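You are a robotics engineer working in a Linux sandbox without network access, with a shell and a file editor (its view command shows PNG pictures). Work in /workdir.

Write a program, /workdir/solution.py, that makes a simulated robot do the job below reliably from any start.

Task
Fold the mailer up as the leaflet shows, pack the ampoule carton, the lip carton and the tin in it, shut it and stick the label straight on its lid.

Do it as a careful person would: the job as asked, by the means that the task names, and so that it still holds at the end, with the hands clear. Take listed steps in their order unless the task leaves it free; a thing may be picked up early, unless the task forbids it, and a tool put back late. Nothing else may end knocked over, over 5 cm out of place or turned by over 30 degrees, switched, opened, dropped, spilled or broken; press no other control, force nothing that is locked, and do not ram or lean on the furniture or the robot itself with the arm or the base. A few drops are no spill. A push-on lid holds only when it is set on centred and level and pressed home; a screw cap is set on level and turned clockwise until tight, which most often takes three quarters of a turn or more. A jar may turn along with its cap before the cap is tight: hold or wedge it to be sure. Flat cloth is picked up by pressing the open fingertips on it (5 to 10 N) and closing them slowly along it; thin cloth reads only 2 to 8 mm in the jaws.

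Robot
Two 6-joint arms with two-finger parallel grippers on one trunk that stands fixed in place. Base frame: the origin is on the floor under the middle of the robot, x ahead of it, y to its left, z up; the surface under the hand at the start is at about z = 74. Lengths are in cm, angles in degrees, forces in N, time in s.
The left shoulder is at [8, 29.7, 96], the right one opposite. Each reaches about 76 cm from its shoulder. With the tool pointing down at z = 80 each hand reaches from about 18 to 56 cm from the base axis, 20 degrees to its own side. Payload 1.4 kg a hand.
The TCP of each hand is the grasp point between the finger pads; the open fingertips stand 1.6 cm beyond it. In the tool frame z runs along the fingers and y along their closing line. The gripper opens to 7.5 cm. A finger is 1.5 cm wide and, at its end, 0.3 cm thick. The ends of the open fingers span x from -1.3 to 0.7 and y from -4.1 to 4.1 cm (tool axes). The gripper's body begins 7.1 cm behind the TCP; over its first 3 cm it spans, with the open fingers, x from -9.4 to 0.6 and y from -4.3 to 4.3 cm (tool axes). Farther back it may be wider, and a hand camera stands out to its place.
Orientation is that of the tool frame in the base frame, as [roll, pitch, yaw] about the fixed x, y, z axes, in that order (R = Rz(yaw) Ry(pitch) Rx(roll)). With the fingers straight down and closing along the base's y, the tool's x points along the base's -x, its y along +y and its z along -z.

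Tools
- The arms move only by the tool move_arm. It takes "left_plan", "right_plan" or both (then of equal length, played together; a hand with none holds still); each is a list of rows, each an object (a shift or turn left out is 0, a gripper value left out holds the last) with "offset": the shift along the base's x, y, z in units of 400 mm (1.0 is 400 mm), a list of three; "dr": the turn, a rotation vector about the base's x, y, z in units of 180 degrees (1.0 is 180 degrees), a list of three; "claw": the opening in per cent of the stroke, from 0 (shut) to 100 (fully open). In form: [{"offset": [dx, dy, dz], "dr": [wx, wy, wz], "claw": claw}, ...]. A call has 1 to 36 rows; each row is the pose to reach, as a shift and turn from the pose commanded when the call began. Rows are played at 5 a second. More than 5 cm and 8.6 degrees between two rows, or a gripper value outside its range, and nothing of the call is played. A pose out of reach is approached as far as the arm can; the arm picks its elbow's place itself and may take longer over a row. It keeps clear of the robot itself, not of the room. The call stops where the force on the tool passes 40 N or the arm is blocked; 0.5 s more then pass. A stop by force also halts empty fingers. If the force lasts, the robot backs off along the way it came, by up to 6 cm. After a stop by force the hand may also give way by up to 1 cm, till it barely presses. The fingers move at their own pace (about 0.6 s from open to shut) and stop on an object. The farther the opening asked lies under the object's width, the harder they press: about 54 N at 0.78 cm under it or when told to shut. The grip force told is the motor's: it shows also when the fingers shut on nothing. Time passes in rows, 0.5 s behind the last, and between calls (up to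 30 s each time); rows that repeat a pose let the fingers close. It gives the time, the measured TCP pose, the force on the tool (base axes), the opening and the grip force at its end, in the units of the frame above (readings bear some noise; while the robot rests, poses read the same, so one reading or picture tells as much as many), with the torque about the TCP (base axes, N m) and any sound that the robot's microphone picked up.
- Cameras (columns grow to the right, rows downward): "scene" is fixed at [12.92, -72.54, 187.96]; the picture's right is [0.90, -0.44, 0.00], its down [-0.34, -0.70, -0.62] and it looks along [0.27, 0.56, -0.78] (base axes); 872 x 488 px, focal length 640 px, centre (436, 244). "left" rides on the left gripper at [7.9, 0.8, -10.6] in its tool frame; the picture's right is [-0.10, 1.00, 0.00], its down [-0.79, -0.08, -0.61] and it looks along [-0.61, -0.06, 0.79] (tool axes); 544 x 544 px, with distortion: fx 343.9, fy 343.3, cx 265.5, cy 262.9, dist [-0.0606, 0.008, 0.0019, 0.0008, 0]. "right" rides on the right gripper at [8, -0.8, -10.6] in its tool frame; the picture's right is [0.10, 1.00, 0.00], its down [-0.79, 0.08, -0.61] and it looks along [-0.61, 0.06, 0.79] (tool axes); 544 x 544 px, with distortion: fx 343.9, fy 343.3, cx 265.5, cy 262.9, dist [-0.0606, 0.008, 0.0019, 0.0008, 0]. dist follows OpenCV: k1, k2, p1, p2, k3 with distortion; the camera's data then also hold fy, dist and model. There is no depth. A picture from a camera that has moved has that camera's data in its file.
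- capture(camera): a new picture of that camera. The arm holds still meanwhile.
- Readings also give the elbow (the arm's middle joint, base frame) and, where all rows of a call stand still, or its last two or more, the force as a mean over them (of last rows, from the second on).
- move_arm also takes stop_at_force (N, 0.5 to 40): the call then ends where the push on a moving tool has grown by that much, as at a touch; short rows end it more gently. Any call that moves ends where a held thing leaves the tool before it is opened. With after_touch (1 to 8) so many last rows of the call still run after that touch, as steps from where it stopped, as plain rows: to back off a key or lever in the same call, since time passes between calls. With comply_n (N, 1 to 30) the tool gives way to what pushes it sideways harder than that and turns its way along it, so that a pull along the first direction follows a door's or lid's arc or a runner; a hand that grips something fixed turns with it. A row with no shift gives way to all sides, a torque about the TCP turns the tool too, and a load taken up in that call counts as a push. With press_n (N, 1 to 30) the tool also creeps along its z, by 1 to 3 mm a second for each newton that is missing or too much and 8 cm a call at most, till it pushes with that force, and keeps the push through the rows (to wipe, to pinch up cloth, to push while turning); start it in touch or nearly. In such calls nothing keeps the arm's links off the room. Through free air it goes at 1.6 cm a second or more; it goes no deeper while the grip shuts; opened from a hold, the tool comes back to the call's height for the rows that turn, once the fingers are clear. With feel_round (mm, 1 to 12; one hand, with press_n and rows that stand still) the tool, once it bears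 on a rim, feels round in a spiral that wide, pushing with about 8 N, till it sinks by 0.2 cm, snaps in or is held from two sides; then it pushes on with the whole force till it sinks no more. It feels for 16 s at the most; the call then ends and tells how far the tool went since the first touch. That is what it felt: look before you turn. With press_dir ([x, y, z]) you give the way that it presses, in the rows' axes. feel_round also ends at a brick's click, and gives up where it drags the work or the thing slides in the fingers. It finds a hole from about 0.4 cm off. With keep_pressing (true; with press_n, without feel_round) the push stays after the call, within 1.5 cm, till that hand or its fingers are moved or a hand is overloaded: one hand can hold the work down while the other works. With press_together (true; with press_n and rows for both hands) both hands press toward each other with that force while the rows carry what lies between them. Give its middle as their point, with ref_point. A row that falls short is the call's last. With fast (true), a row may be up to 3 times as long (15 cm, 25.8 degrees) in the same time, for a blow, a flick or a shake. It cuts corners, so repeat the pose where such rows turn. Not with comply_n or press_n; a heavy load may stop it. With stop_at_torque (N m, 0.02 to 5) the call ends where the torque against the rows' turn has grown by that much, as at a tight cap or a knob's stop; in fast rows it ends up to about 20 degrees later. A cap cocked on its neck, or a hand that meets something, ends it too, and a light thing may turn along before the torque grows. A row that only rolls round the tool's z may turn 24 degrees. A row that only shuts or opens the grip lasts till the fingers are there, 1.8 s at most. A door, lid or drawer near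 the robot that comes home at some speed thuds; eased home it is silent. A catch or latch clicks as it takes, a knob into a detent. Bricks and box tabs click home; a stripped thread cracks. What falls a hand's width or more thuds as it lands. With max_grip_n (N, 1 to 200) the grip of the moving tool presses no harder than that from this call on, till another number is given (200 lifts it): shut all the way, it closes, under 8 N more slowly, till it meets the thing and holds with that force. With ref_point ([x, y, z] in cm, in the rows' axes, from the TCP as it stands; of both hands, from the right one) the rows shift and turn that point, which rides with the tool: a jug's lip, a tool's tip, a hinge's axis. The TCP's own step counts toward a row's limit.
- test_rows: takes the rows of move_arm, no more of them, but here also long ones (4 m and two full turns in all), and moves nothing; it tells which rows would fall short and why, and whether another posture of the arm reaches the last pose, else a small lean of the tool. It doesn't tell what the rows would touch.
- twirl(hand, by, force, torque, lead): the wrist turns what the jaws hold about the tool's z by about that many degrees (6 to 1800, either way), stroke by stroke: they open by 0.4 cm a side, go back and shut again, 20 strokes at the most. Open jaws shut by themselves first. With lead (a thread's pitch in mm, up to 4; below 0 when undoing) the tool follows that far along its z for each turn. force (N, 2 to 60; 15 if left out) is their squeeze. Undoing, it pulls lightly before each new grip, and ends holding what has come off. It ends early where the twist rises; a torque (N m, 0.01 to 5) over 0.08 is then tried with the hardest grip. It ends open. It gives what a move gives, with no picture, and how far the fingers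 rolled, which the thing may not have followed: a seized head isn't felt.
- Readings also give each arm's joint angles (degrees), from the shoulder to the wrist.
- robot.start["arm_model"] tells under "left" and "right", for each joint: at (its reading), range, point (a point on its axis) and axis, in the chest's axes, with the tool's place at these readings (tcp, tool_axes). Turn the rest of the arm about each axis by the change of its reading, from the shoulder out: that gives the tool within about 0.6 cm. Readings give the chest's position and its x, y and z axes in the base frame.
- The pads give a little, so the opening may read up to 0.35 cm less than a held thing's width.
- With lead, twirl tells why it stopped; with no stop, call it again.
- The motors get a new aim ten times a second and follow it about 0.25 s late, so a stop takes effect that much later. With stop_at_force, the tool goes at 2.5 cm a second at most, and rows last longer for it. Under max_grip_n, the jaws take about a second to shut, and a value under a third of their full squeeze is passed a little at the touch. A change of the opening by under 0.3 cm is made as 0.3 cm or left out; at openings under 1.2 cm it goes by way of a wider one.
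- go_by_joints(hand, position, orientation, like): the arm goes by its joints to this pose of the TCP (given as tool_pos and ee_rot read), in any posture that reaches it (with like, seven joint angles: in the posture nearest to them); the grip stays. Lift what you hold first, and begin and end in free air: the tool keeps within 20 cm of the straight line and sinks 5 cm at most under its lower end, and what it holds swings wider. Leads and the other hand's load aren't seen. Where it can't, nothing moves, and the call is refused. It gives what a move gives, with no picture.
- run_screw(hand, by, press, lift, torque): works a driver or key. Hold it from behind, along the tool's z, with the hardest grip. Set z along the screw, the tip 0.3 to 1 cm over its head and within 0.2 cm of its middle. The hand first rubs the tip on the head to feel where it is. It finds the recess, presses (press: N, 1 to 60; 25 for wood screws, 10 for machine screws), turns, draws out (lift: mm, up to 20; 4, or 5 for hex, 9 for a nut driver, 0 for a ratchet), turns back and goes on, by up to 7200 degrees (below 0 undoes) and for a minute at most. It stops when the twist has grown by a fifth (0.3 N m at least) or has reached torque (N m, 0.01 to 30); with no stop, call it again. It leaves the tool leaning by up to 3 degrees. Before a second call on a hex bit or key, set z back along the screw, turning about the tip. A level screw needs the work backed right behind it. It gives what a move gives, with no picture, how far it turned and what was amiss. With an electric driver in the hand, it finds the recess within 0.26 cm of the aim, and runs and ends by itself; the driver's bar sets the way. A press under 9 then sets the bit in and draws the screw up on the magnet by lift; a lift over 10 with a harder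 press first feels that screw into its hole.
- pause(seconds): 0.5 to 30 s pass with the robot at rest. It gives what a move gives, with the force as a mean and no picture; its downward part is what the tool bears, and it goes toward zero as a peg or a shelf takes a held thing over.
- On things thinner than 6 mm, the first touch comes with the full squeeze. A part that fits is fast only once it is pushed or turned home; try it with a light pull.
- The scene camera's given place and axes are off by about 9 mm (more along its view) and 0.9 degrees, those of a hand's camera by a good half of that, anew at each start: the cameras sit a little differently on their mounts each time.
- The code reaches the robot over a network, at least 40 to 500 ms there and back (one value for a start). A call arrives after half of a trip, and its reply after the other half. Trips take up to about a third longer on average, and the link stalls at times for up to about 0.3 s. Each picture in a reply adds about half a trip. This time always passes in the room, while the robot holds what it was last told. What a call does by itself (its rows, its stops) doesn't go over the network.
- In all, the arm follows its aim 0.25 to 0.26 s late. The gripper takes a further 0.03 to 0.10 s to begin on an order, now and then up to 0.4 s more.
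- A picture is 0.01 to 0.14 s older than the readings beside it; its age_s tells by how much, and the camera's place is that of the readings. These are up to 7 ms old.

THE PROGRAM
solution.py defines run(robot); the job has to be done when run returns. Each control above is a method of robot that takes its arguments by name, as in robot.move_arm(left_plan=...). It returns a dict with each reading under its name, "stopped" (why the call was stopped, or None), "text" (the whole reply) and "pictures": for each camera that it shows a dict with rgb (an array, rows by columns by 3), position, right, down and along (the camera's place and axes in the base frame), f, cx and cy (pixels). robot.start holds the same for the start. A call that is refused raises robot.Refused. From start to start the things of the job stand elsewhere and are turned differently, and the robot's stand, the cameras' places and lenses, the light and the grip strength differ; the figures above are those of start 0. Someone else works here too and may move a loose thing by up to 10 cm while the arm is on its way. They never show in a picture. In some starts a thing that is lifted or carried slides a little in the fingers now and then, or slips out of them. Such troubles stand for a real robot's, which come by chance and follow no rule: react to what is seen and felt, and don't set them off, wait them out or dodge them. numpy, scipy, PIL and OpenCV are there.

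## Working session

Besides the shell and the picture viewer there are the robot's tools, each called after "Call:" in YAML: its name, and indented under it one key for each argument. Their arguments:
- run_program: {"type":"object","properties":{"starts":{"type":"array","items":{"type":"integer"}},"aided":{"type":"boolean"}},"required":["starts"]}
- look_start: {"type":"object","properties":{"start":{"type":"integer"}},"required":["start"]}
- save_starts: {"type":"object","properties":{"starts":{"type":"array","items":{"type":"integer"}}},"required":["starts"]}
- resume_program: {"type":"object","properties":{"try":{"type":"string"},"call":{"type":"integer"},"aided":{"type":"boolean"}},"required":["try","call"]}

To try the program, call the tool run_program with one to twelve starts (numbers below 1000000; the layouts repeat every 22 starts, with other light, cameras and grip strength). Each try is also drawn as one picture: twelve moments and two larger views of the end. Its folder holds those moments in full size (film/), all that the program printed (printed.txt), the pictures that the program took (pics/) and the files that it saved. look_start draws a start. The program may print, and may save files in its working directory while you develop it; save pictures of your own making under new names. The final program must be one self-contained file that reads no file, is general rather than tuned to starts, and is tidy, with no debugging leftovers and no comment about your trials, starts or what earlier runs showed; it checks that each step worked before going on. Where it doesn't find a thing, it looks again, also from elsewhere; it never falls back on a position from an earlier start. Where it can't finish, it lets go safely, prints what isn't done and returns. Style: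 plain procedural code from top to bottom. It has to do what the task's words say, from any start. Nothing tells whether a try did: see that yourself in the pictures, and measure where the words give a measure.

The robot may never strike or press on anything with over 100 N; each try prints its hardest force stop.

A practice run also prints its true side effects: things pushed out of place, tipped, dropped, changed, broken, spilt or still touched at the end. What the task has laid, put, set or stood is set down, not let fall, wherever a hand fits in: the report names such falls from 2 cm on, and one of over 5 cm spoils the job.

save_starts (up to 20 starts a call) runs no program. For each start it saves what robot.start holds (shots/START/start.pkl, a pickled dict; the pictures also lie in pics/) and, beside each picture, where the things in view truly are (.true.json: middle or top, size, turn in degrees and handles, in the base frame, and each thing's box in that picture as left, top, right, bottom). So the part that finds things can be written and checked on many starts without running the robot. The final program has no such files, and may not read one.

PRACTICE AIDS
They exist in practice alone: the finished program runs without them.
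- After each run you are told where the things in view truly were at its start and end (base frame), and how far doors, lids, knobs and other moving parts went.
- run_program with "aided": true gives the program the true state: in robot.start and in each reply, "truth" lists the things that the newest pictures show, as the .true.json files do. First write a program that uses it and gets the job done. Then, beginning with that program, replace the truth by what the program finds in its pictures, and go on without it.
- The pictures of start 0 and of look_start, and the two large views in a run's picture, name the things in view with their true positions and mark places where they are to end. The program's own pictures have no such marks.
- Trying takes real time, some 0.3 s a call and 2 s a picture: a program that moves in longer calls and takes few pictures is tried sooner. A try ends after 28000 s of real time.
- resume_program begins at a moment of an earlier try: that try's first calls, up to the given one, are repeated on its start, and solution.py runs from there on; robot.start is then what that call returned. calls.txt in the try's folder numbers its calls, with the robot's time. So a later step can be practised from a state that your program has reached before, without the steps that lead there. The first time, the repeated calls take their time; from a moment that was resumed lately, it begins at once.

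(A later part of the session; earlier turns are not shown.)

```bash
cd /workdir; cat src/10_arm.py src/20_mailer.py
```

```text
"""Folds the mailer, packs the three goods in it, shuts it and sticks the label on its lid.

Lengths are in cm, angles in degrees and forces in N. Places on the mailer are given as
(u, v, z): u along the floor to the right, v toward the lid, z above the table. A hand's
strokes are written as for the right hand, and mirrored in u for the left.
"""
import re
from collections import namedtuple
from itertools import dropwhile, product
from types import SimpleNamespace

import cv2
import numpy as np
from scipy.optimize import least_squares
from scipy.spatial import cKDTree
from scipy.spatial.transform import Rotation

HANDS = ('left', 'right')
OTHER = {'left': 'right', 'right': 'left'}
OUTWARD = {'left': -1, 'right': 1}
TABLE = 74.0
X, Y, Z = np.eye(3)
S = SimpleNamespace()


class Failed(Exception):
    """A step that could not be done."""


# ---------------------------------------------------------------- geometry

def about(axis, degrees):
    return Rotation.from_rotvec(np.multiply.outer(degrees, axis), degrees=True).as_matrix()


def turn_between(a, b):
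    """The rotation vector, in degrees, that takes orientation a to b."""
    return Rotation.from_matrix(b @ np.swapaxes(a, -1, -2)).as_rotvec(degrees=True)


def turned(vector):
    return Rotation.from_rotvec(vector, degrees=True).as_matrix()


def cos_sin(degrees):
    return np.cos(np.radians(degrees)), np.sin(np.radians(degrees))


def wrap(degrees, period=360):
    return (degrees + period / 2) % period - period / 2


def length(vectors):
    return np.linalg.norm(vectors, axis=-1)


# ---------------------------------------------------------------- the arms

LIMITS = np.array([[-148, 173], [-88, 118], [22, 175], [-88, 88], [2, 178], [-118, 118]], float)
STIFFNESS = np.array([80, 80, 80, 10, 10, 10.0])
JOINT_FRICTION = np.array([0.3, 0.9, 0.55, 0.45, 0.4, 0.4])
TOOL_DOWN = np.diag([-1.0, 1.0, -1.0])
FINGERTIP = 1.6
WRIST_TO_TIP = np.array([4.4, 0, 16.63 + FINGERTIP])
FULL_GAP, PALM, MOST_STRAIN = 7.5, 8.7, 19.5
BEAM, SHOULDER_RADIUS = (16.3, 88.7), 6.5


def row_of_balls(link, first, last, radius, count):
    return [(link, *centre, radius) for centre in np.linspace(first, last, count)]


# Link (upper arm, forearm, wrist, hand), centre in that link's frame and radius.
ARM_BALLS = np.array(
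    row_of_balls(0, (0, 0, 13), (0, 0, 26.4), 4.2, 3)
    + row_of_balls(1, (0, 0, 0), (2.3, 0, 6), 5.5, 2)
    + row_of_balls(1, (4, 0, 7), (21, 0, 5), 3.2, 6)
    + row_of_balls(1, (24.6, 0, 6), (24.6, 0, 6), 4.6, 1)
    + row_of_balls(1, (26.5, -4, 6), (26.5, 4, 6), 1.6, 2)
    + row_of_balls(2, (8, -2, 1), (8, -2, 1), 2.2, 1)
    + row_of_balls(2, (0.4, 0, 6), (4.5, 0, 2.6), 2.9, 3)
    + row_of_balls(2, (5, 0, 0), (7.2, 0, -1.2), 2.8, 2)
    + row_of_balls(2, (7.5, 0, 1), (7.5, 0, 2.4), 2.6, 2)
    + row_of_balls(3, (-4.4, 0, -19.6), (-4.4, 0, -13.6), 3.0, 3)
    + row_of_balls(3, (-8, -2.9, -10.2), (-0.8, -2.9, -10.2), 1.6, 4)
    + row_of_balls(3, (-8, 2.9, -10.2), (-0.8, 2.9, -10.2), 1.6, 4)
    + row_of_balls(3, (-8, 0, -10.2), (-0.8, 0, -10.2), 1.6, 2)
    + row_of_balls(3, (1, 0, -13.1), (6, 0, -13.1), 1.2, 3)
    + row_of_balls(3, (8.5, 0, -13), (8.5, 0, -13), 2.2, 1))
# A finger and its link as balls: centre from the fingertip, and radius.
FINGER_BALLS = np.array([(0, 0.15, -0.5, 0.5), (-0.4, 0.3, -2, 0.7), (0, 0.5, -4, 0.7), (-2.3, 0.5, -4, 0.7),
                         (-0.2, 0.8, -6.6, 0.9), (-2.2, 0.8, -6.6, 0.9), (-4.2, 0.8, -6.6, 0.9), (-4.2, 3.1, -8, 0.8)])

NO_LOAD = np.zeros((0, 4))
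# An arm's error: the offsets of its six joints, and a shift and a turn of the fingertips in the base frame.
NO_ERROR = np.zeros(12)

# A waypoint: the middle between the fingertips, the tool's axes, the push and the opening.
Way = namedtuple('Way', 'p R push gap')


def shoulder(hand):
    return np.array([6, -30.0 * OUTWARD[hand], 96])


def joints_for(hand, p, R):
    """Joint angles for stacks of fingertip poses; an elbow angle of zero marks those out of reach."""
    side = -OUTWARD[hand]
    wrist = p - R @ WRIST_TO_TIP - shoulder(hand)
    azimuth = np.degrees(np.arctan2(wrist[:, 1], wrist[:, 0]))
    pitch, roll, spin = Rotation.from_matrix(about(Z, -azimuth) @ R @ TOOL_DOWN).as_euler('YXZ', degrees=True).T
    out = length(wrist[:, :2]) - 2 + 7.4 * cos_sin(pitch)[1]
    up = wrist[:, 2] + 7.4 * cos_sin(pitch)[0]
    upper, fore = 26.4, np.hypot(24.5, 6)
    cosine = (out ** 2 + up ** 2 - upper ** 2 - fore ** 2) / (2 * upper * fore)
    bend = np.arccos(np.clip(cosine, -1, 1))
    second = np.degrees(np.arctan2(out, up) - np.arctan2(fore * np.sin(bend), upper + fore * np.cos(bend)))
    third = np.degrees(bend + np.arctan2(6, 24.5)) - 100 * np.maximum(cosine - 1, 0)
    return np.column_stack([-side * azimuth, second, third, pitch - second - third + 180, 90 + side * roll, side * spin])


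def link_frames(hand, q, error):
    """Origins and axes of the upper arm, the forearm, the wrist and the fingertips."""
    side, q = -OUTWARD[hand], q + error[:6]
    swing = about(Z, -side * q[:, 0])
    upper = swing @ about(Y, q[:, 1])
    fore = upper @ about(Y, q[:, 2] - 90)
    wrist = fore @ about(Y, q[:, 3] - 90)
    tool = wrist @ about(X, side * (q[:, 4] - 90)) @ about(Z, side * q[:, 5]) @ TOOL_DOWN
    root = shoulder(hand) + error[6:9] + swing @ [2, 0, 0]
    elbow = root + upper @ [0, 0, 26.4]
    joint = elbow + fore @ [24.5, 0, 6] + wrist @ [0, 0, -7.4]
    return np.stack([root, elbow, joint, joint + tool @ WRIST_TO_TIP], 1), np.stack([upper, fore, wrist, turned(error[9:]) @ tool], 1)


def tip_poses(hand, q, error=NO_ERROR):
    origins, axes = link_frames(hand, q, error)
    return origins[:, 3], axes[:, 3]


def joints_of(hand, ways, error=NO_ERROR):
    return joints_for(hand, np.array([w.p for w in ways]) - error[6:9], turned(-error[9:]) @ np.array([w.R for w in ways])) - error[:6]


def as_true(hand, way):
    """Where the fingertips truly are when they read like this."""
    p, R = tip_poses(hand, joints_of(hand, [way]), S.error[hand])
    return way._replace(p=p[0], R=R[0])


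def as_read(hand, way):
    p, R = tip_poses(hand, joints_of(hand, [way], S.error[hand]))
    return way._replace(p=p[0], R=R[0])


def yielding(hand, q):
    """By how many degrees each joint gives way to one newton on the hand, along each axis."""
    def point(joints):
        p, R = tip_poses(hand, joints)
        return p - S.bears_at[hand] * R[:, :, 2]
    levers = np.stack([point(q + nudge) - point(q) for nudge in 0.01 * np.eye(6)], 1) / np.radians(0.01) / 100
    return np.degrees(levers / STIFFNESS[:, None])


def loaded_joints(hand, ways):
    """The joint angles of the waypoints, those to command so that the soft joints give their push, and the strain of that.

    An arm that trails its command by too much is stopped as blocked, so a push is cut down to what the arm can give.
    """
    q, push = joints_of(hand, ways, S.error[hand]), np.array([w.push for w in ways])
    if not push.any():
        return q, q, 0.0
    give = np.einsum('njk,nk->nj', yielding(hand, q), push)
    (p, R), (pushed, bent) = tip_poses(hand, q), tip_poses(hand, q + give)
    strain = np.maximum(length(turn_between(R, bent)), 1.47 * length(pushed - p))
    return q, q + give * (MOST_STRAIN / np.maximum(strain, MOST_STRAIN))[:, None], strain.max()


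def limit_margin(q):
    return min((q - LIMITS[:, 0]).min(), (LIMITS[:, 1] - q).min())


def arm_balls(hand, q, gaps, error):
    """Centres (row, ball, xyz) and radii of the balls that fill the arm, then its fingers, then what they hold."""
    origins, axes = link_frames(hand, q, error)
    link = ARM_BALLS[:, 0].astype(int)
    centres = [origins[:, link] + np.einsum('nbij,bj->nbi', axes[:, link], ARM_BALLS[:, 1:4])]
    for side in (-1, 1):
        local = (FINGER_BALLS[:, :3] + np.multiply.outer(gaps, Y / 2)[:, None]) * (1, side, 1)
        centres.append(origins[:, 3:] + np.einsum('nij,nbj->nbi', axes[:, 3], local))
    load = S.load[hand]
    centres.append(origins[:, 3:] + np.einsum('nij,bj->nbi', axes[:, 3], load[:, :3]))
    return np.concatenate(centres, 1), np.r_[ARM_BALLS[:, 4], FINGER_BALLS[:, 3], FINGER_BALLS[:, 3], load[:, 3]]


def between(a, b, share):
    return Way(a.p + share * (b.p - a.p), turned(share * turn_between(a.R, b.R)) @ a.R,
               a.push + share * (b.push - a.push), a.gap + share * (b.gap - a.gap))


def steps_between(a, b, cm, degrees):
    return max(1, int(np.ceil(max(length(b.p - a.p) / cm, length(turn_between(a.R, b.R)) / degrees,
                                  length(b.push - a.push) / 8, abs(b.gap - a.gap) / (1.2 * cm)))))


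def filled(plans, cm, degrees):
    """The hands' waypoints with steps between them, in equal number for each hand."""
    dense = {hand: [ways[0]] for hand, ways in plans.items()}
    for k in range(1, len(next(iter(plans.values())))):
        count = max(steps_between(ways[k - 1], ways[k], cm, degrees) for ways in plans.values())
        for hand, ways in plans.items():
            dense[hand] += [between(ways[k - 1], ways[k], (i + 1) / count) for i in range(count)]
    return dense


# ---------------------------------------------------------------- moving

def reading(hand):
    """The fingertips' pose as the robot reads it."""
    R = Rotation.from_euler('xyz', S.reply[hand + '_ee_rot'], degrees=True).as_matrix()
    return Way(S.reply[hand + '_tool_pos'] + FINGERTIP * R[:, 2], R, np.zeros(3), S.reply[hand + '_finger_gap'])


def felt(hand):
    """The push of the fingertips, from how far the joints lag behind their command."""
    now, sent = joints_of(hand, [reading(hand), S.sent[hand]])
    return np.linalg.lstsq(yielding(hand, now[None])[0], sent - now - S.lead[hand] * JOINT_FRICTION)[0]


def stay(hand):
    """The hand is to stay where it has got to, without pushing."""
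    S.aim[hand], S.lead[hand] = as_true(hand, reading(hand))._replace(gap=S.sent[hand].gap), np.zeros(6)


def commands(hand, ways):
    """Poses to command for these waypoints, ahead of them by the load and by the joints' friction."""
    q = loaded_joints(hand, ways)[1]
    if limit_margin(q[1:]) < -3:
        raise Failed(f'the {hand} hand cannot reach a place')
    leads = [S.lead[hand]]
    for step in np.diff(q, axis=0):
        leads.append(np.clip(leads[-1] + step / 0.25, -1, 1))
    S.lead[hand] = leads[-1]
    q = np.clip(q + np.array(leads) * JOINT_FRICTION, LIMITS[:, 0] + 0.5, LIMITS[:, 1] - 0.5)
    poses = [Way(p, R, np.zeros(3), w.gap) for p, R, w in zip(*tip_poses(hand, q), ways)]
    return [S.sent[hand]] + poses[1:]


def row_for(origin, way):
    shift = way.p - origin.p - FINGERTIP * (way.R[:, 2] - origin.R[:, 2])
    return {'offset': (shift / 40).tolist(), 'dr': (turn_between(origin.R, way.R) / 180).tolist(),
            'claw': float(np.clip(100 * way.gap / FULL_GAP, 0, 100))}


def shortfalls():
    """For each hand that fell short in the last call: the row, and by how many centimetres and degrees."""
    found = re.findall(r'(left|right) hand out of reach.*?row (\d+).*?short by ([\d.]+) cm and ([\d.]+)', S.reply['text'])
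    return {hand: (int(row), float(cm), float(degrees)) for hand, row, cm, degrees in found}


def cut_short(last, row, cm, degrees):
    """The pose that a hand was sent to in place of a row that it could not take."""
    step = row_for(last, row)
    size, miss = max((40 * length(step['offset']), cm), (18 * length(step['dr']), degrees / 10))
    return between(last, row, max(1 - miss / max(size, 0.01), 0))._replace(gap=row.gap)


def move(plans, cm=3.5, degrees=7, settle=1, carrying=False, **options):
    """Takes the hands through their waypoints together. Tells whether they got there.

    Card that slides off a finger, a jolt or a row that falls a little short also ends a call. The hands then go on,
    unless a thing that is being carried may be lost.
    """
    dense = filled({hand: [S.aim[hand], *ways] for hand, ways in plans.items()}, cm, degrees)
    rows = {hand: commands(hand, ways) for hand, ways in dense.items()}
    rows = {hand: ways + ways[-1:] * settle for hand, ways in rows.items()}
    patience = 8
    while len(rows[next(iter(rows))]) > 1:
        rows = filled({hand: [S.sent[hand], *ways[1:]] for hand, ways in rows.items()}, 4.6, 8.3)
        S.reply = S.robot.move_arm(**{hand + '_plan': [row_for(ways[0], w) for w in ways[1:37]]
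                                      for hand, ways in rows.items()}, **options)
        S.clicks += S.reply['text'].count('click')
        stopped, short = S.reply['stopped'] or '', shortfalls()
        played = min([36, len(rows[next(iter(rows))]) - 1] + [row for row, _, _ in short.values()])
        if stopped:
            row = re.search(r'row (\d+)', stopped)
            played = max(int(row[1]) - 2, 0) if row else 0
            patience -= 9 if carrying or not row else 1 if 'left the tool' in stopped else 3 if 'force' in stopped else 5
            rows = {hand: rows.get(hand, [S.sent[hand]] * len(rows[next(iter(rows))])) for hand in HANDS}
            S.sent = {hand: reading(hand)._replace(gap=rows[hand][played + 1].gap) for hand in HANDS}
        else:
            S.sent.update({hand: ways[played] for hand, ways in rows.items()})
            for hand, (_, short_cm, short_degrees) in short.items():
                S.sent[hand] = cut_short(*rows[hand][played - 1:played + 1], short_cm, short_degrees)
                patience -= 9 if short_cm > 3.5 or short_degrees > 9 else 0.3 + 0.5 * short_cm
        if patience < 0:
            S.wariness = min(S.wariness + 0.6 * bool(short), 1.2)
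            for hand in rows:
                stay(hand)
            return False
        rows = {hand: ways[played:] for hand, ways in rows.items()}
    S.aim.update({hand: ways[-1] for hand, ways in plans.items()})
    return True


def together(plans, cm=1.2, **options):
    if not move(plans, cm, **options):
        raise Failed('a hand was stopped on its way')


def stroke(hand, ways, cm=1.2, **options):
    together({hand: ways}, cm, **options)


def grip(hand, gap, force=200, wait=0):
    stroke(hand, [S.aim[hand]._replace(gap=gap)], cm=FULL_GAP, settle=1 + round(5 * wait), max_grip_n=force)


def true_up(hand):
    """In free air a hand rests where it is sent. If it does not, a row was cut short, and the command is put right."""
    p, R = tip_poses(hand, joints_of(hand, [reading(hand)]) + S.lead[hand] * JOINT_FRICTION)
    if length(p[0] - S.sent[hand].p) > 0.6 or length(turn_between(R[0], S.sent[hand].R)) > 2.5:
        S.sent[hand] = S.sent[hand]._replace(p=p[0], R=R[0])
        stroke(hand, [S.aim[hand]])


def forget_load(hand):
    S.held.pop(hand, None)
    S.load[hand] = NO_LOAD


def shifted(way, shift):
    return way._replace(p=way.p + shift, push=np.zeros(3))


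# ---------------------------------------------------------------- the mailer

CARD = 0.3
FLOOR_U, FLOOR_V, WALL = 10.33, 5.65, 6.8
EAR_U, TOP_U, INNER_U, FLAP_U = 10.0, 17.12, 17.8, 24.32
LID_V, TUCK_V, WING_U = 12.45, 23.38, 9.25
EAR = np.array([(EAR_U, 6.03), (15.1, 6.03), (15.1, 10.75), (12.7, 12.1), (EAR_U, 12.2)])
WING = np.array([(WING_U, 12.72), (10.2, 12.85), (11.4, 13.35), (13.05, 14.7), (15.02, 17.3), (15.02, 20.7), (WING_U, 22.85)])
NOTCH = np.array([(-1.15, 0), (-0.95, 0.55), (-0.55, 0.92), (0, 1.05), (0.55, 0.92), (0.95, 0.55), (1.15, 0)]) - (0, LID_V)
TAB = np.array([(FLAP_U, 1.85), (FLAP_U + 0.25, 2.2), (FLAP_U + 0.25, 3.65), (FLAP_U, 4.0)])

# A panel: the one it hangs on, a point of its hinge, the way it runs from there, and its flat outline.
Panel = namedtuple('Panel', 'parent hinge runs outline')


def rectangle(u0, u1, v0, v1):
    return np.array([(u0, v0), (u1, v0), (u1, v1), (u0, v1)])


def blank_panels():
    panels = {
        'floor': Panel(None, (0, 0), Y, rectangle(-FLOOR_U, FLOOR_U, -FLOOR_V, FLOOR_V)),
        'front wall': Panel('floor', (0, -FLOOR_V), -Y, np.vstack([rectangle(EAR_U, -EAR_U, -FLOOR_V, -LID_V)[[3, 0, 1, 2]], NOTCH])),
        'back wall': Panel('floor', (0, FLOOR_V), Y, rectangle(-EAR_U, EAR_U, FLOOR_V, LID_V)),
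        'lid': Panel('back wall', (0, LID_V), Y, rectangle(-WING_U, WING_U, LID_V, TUCK_V)),
        'tuck flap': Panel('lid', (0, TUCK_V), Y, np.array([(-8.75, TUCK_V), (8.75, TUCK_V), (8.75, 27.5), (8.2, 28.9),
                                                           (6.8, 29.5), (-6.8, 29.5), (-8.2, 28.9), (-8.75, 27.5)]))}
    for side, s in OUTWARD.items():
        for name, parent, hinge, outline in (
                ('front ear', 'front wall', EAR_U, EAR * (1, -1)),
                ('back ear', 'back wall', EAR_U, EAR),
                ('wing', 'lid', WING_U, WING),
                ('outer wall', 'floor', FLOOR_U, rectangle(FLOOR_U, TOP_U, -FLOOR_V, FLOOR_V)),
                ('wall top', side + ' outer wall', TOP_U, rectangle(TOP_U, INNER_U, -5.35, 5.35)),
                ('inner wall', side + ' wall top', INNER_U,
                 np.array([(INNER_U, -5.3), (FLAP_U, -5), *TAB[::-1] * (1, -1), *TAB, (FLAP_U, 5), (INNER_U, 5.3)]))):
            panels[f'{side} {name}'] = Panel(parent, (s * hinge, 0), s * X, outline * (s, 1))
    return panels


PANELS = blank_panels()
SLOTS = [rectangle(9.42, 9.88, 1.77, 4.12) * signs for signs in product((-1, 1), (-1, 1))]


def panel_frames(folds):
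    """For each panel the turn and shift that take its flat outline to its place on the mailer."""
    frames = {None: (np.eye(3), CARD / 2 * Z)}
    for name, panel in PANELS.items():
        R, t = frames[panel.parent]
        fold, hinge = about(np.cross(panel.runs, Z), folds.get(name, 0.0)), np.array([*panel.hinge, 0])
        frames[name] = R @ fold, t + R @ (hinge - fold @ hinge)
    return frames


def grid_in(outline, step):
    low, high = outline.min(0), outline.max(0)
    axes = [np.linspace(a, b, int(np.ceil((b - a) / step)) + 1) for a, b in zip(low, high)]
    contour = outline.astype(np.float32)
    return np.array([p for p in product(*axes) if cv2.pointPolygonTest(contour, p, True) > -0.2])


def along_outline(outline, step):
    return np.vstack([np.linspace(a, b, int(np.ceil(length(b - a) / step)), endpoint=False)
                      for a, b in zip(outline, np.roll(outline, -1, 0))])


PANEL_POINTS = {name: grid_in(panel.outline, 1.3) for name, panel in PANELS.items()}
BLANK_OUTLINE = np.pad(np.vstack([along_outline(panel.outline, 3) for panel in PANELS.values()]), ((0, 0), (0, 1)))


def placed(pose, points):
    """Points of a thing's own frame in the base frame, for its pose (x, y, yaw) on the table."""
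    return np.asarray(points) @ about(Z, pose[2]).T + (pose[0], pose[1], TABLE)


def mailer_points(folds, without=()):
    frames = panel_frames(folds)
    return placed(S.mailer, np.vstack([points @ frames[name][0][:, :2].T + frames[name][1]
                                       for name, points in PANEL_POINTS.items() if name not in without]))


def edge_height(name):
    R, t = panel_frames(S.folds)[name]
    return (PANEL_POINTS[name] @ R[:, :2].T + t)[:, 2].max()


def tool(lean=0, forward=0, yaw=0, spin=0):
    """Tool axes on the mailer. At zero the fingers point down and close along u, with the camera in front.

    The hand leans out to its own side and the fingers point forward; a spin of 90 puts the camera outside.
    """
    return about(Z, -yaw) @ about(Y, lean) @ about(X, forward) @ about(Z, spin + 90) @ TOOL_DOWN


def at(hand, place, R, gap=0.0, push=(0, 0, 0), finger=None, pose=None):
    """A waypoint on the mailer, mirrored for the left hand.

    With finger (a direction), it is the tip of the finger on that side that comes to the place.
    """
    place = np.array(place, float)
    if finger is not None:
        place -= np.sign(R[:, 1] @ finger) * gap / 2 * R[:, 1]
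    pose = S.mailer if pose is None else pose
    to_base = about(Z, pose[2]) @ np.diag([OUTWARD[hand], 1, 1])
    return Way(placed(pose, np.zeros(3)) + to_base @ place, to_base @ R @ np.diag([1, OUTWARD[hand], 1]), to_base @ np.array(push, float), gap)


def dip(R):
    """How far the lowest corner of the shut fingers lies under the middle of their tips."""
    return 0.5 * abs(R[2, 0]) + 0.3 * abs(R[2, 1])


def tip_on_mailer(hand):
    offset = as_true(hand, reading(hand)).p - placed(S.mailer, np.zeros(3))
    return offset @ about(Z, S.mailer[2]) * (OUTWARD[hand], 1, 1)


# ---------------------------------------------------------------- choosing postures and routes

CLUTTER_TOP, FEEDER_TOP = 1.5, 7.5
SIZES = {'feeder': (13.5, 13.3), 'label': (8.5, 11)}


def obstacles(without=(), sweeps=()):
    """Points of all that stands on the table, with the mailer also in the given further states of folding."""
    clouds = [mailer_points({**S.folds, **folds}, without) for folds in ({}, *sweeps)]
    for name, (width, depth) in SIZES.items():
        if name in S.places and name not in without:
            top = grid_in(rectangle(-width / 2, width / 2, -depth / 2, depth / 2), 1.5)
            clouds += [placed(S.places[name], np.c_[top, np.full(len(top), z)]) for z in np.arange(FEEDER_TOP + 0.3, 4, -1.5)]
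    if 'clutter' not in without:
        clouds.append(S.clutter + CLUTTER_TOP * Z)
    points = np.vstack([*clouds, shoulder('left') - 50 * X])
    return cKDTree(points[points[:, 2] > TABLE + 0.9])


def swept(hand, ways):
    """The balls that the arm fills along these waypoints, as it stands and as it is commanded."""
    dense = filled({hand: list(ways)}, 3, 10)[hand]
    (q, commanded, strain), gaps = loaded_joints(hand, dense), [w.gap for w in dense]
    centres, radii = arm_balls(hand, q, gaps, S.error[hand])
    q, centres = np.vstack([q, commanded]), np.vstack([centres, arm_balls(hand, commanded, gaps, NO_ERROR)[0]])
    trees = {radius: cKDTree(centres[:, radii == radius].reshape(-1, 3)) for radius in np.unique(radii)}
    return SimpleNamespace(q=q, centres=centres, radii=radii, real=len(dense), strain=strain, trees=trees)


def room_for(arm, cloud, other):
    """For each step, the least room between an arm and the table, the things on it, the robot's body and the other arm."""
    centres = arm.centres[:arm.real]
    rooms = [(cloud.query(centres, distance_upper_bound=9)[0] - arm.radii).min(1),
             (centres[..., 2] - TABLE - arm.radii)[:, :len(ARM_BALLS)].min(1)]
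    ahead, above = arm.centres[:, 5:, 0] - BEAM[0], arm.centres[:, 5:, 2] - BEAM[1]
    own = [np.hypot(np.maximum(ahead, 0), np.maximum(above, 0)) + np.minimum(np.maximum(ahead, above), 0) - arm.radii[5:],
           length(abs(arm.centres[:, 14:, :2]) - shoulder('left')[:2]) - SHOULDER_RADIUS - arm.radii[14:]]
    for radius, tree in other.trees.items() if other else ():
        own.append(tree.query(arm.centres, distance_upper_bound=radius + 10)[0] - arm.radii - radius - 1)
    return np.concatenate([*rooms, np.hstack(own).min(1) - S.wariness]).reshape(-1, arm.real).min(0)


def trouble(hand, ways, cloud, other):
    """A cost that grows as the waypoints near the joints' limits, a stretched arm, a strained wrist or a collision."""
    arm = swept(hand, ways)
    margin = limit_margin(arm.q)
    if margin < 1:
        return 1000 - margin
    room = room_for(arm, cloud, other).min()
    return (max(7 - margin, 0) + 0.015 * max(55 - arm.q[:, 2].min(), 0) ** 2 + 0.3 * max(arm.strain - 13, 0)
            + max(arm.strain - MOST_STRAIN, 0) + 4 * max(1.5 - room, 0) + 30 * max(0.3 - room, 0))


def standing(hand):
    return swept(hand, [S.aim[hand]])


def cheapest(candidates, rough, further, most=None):
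    """The candidate with the least sum of a rough cost and a further one that takes long to work out, and that sum."""
    best, least = None, np.inf
    for cost, candidate in sorted(((rough(candidate), candidate) for candidate in candidates), key=lambda pair: pair[0])[:most]:
        if cost >= least:
            break
        cost += further(candidate)
        if cost < least:
            best, least = candidate, cost
    return best, least


def choose(hand, make, cloud, other, **choices):
    """The arguments for make whose waypoints are the least trouble. Of each choice the first is liked best."""
    def arguments(ranks):
        return {name: values[rank] for (name, values), rank in zip(choices.items(), ranks)}
    best, least = cheapest(product(*(range(len(values)) for values in choices.values())), lambda ranks: 0.5 * sum(ranks),
                           lambda ranks: trouble(hand, make(**arguments(ranks)), cloud, other))
    if least >= 1000:
        raise Failed(f'the {hand} hand finds no posture for its work')
    return arguments(best)


def by_joints(hand, nodes):
    """Waypoints that lead from node to node evenly in all joints."""
    q = joints_of(hand, nodes, S.error[hand])
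    ways = []
    for k, node in enumerate(nodes[1:]):
        if 0 in (k, len(nodes) - 2 - k) and length(node.p - nodes[k].p) == 0:
            continue
        count = steps_between(nodes[k], node, 3, 6)
        inner = tip_poses(hand, np.linspace(q[k], q[k + 1], count + 1), S.error[hand])
        gaps = np.linspace(nodes[k].gap, node.gap, count + 1)
        ways += [Way(p, R, np.zeros(3), gap) for p, R, gap in zip(*inner, gaps)][1:-1] + [node]
    return ways


def parked(hand, gap):
    return Way(np.array([31, -27.0 * OUTWARD[hand], TABLE + 20]), TOOL_DOWN, np.zeros(3), gap)


def travel(hand, goal, **options):
    """Goes through free air by the most direct route that keeps clear."""
    here = shifted(S.aim[hand], 0)
    cloud, other, out = obstacles(), standing(OTHER[hand]), -OUTWARD[hand] * Y
    detours = [0 * Z, 5 * Z, 5 * out + 2 * Z, 3 * Z - 6 * X, 11 * Z, 7 * out + 3 * Z - 8 * X, 9 * Z - 7 * X, 12 * out + 6 * Z - 4 * X,
               2 * Z - 17 * X]

    def route(first, last):
        return by_joints(hand, [here, shifted(here, first), shifted(goal, last), goal])

    def crowding(pair):
        arm = swept(hand, [here, *route(*pair)])
        if limit_margin(arm.q) <= -2:
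            return np.inf
        room = room_for(arm, cloud, other)
        return (np.maximum(3 - room, 0) ** 2).sum() + 30 * max(0.5 - room.min(), 0) + max(3 - limit_margin(arm.q), 0)
    best = cheapest(product(detours, detours), lambda pair: 0.15 * length(np.array(pair)).sum(), crowding)[0]
    if best is None:
        raise Failed(f'the {hand} hand finds no way to its work')
    stroke(hand, route(*best), cm=4, degrees=8, **options)
    true_up(hand)


def park(hand):
    travel(hand, parked(hand, S.aim[hand].gap))


def arrive(goals):
    """Brings both hands to their goals, the one first that the other is less in the way of."""
    cloud = obstacles()
    costs = {hand: trouble(hand, [goal], cloud, standing(OTHER[hand])) for hand, goal in goals.items()}
    order = sorted(goals, key=costs.get)
    if costs[order[0]] > 6:
        park(order[1])
    for hand in order:
        travel(hand, goals[hand])
```

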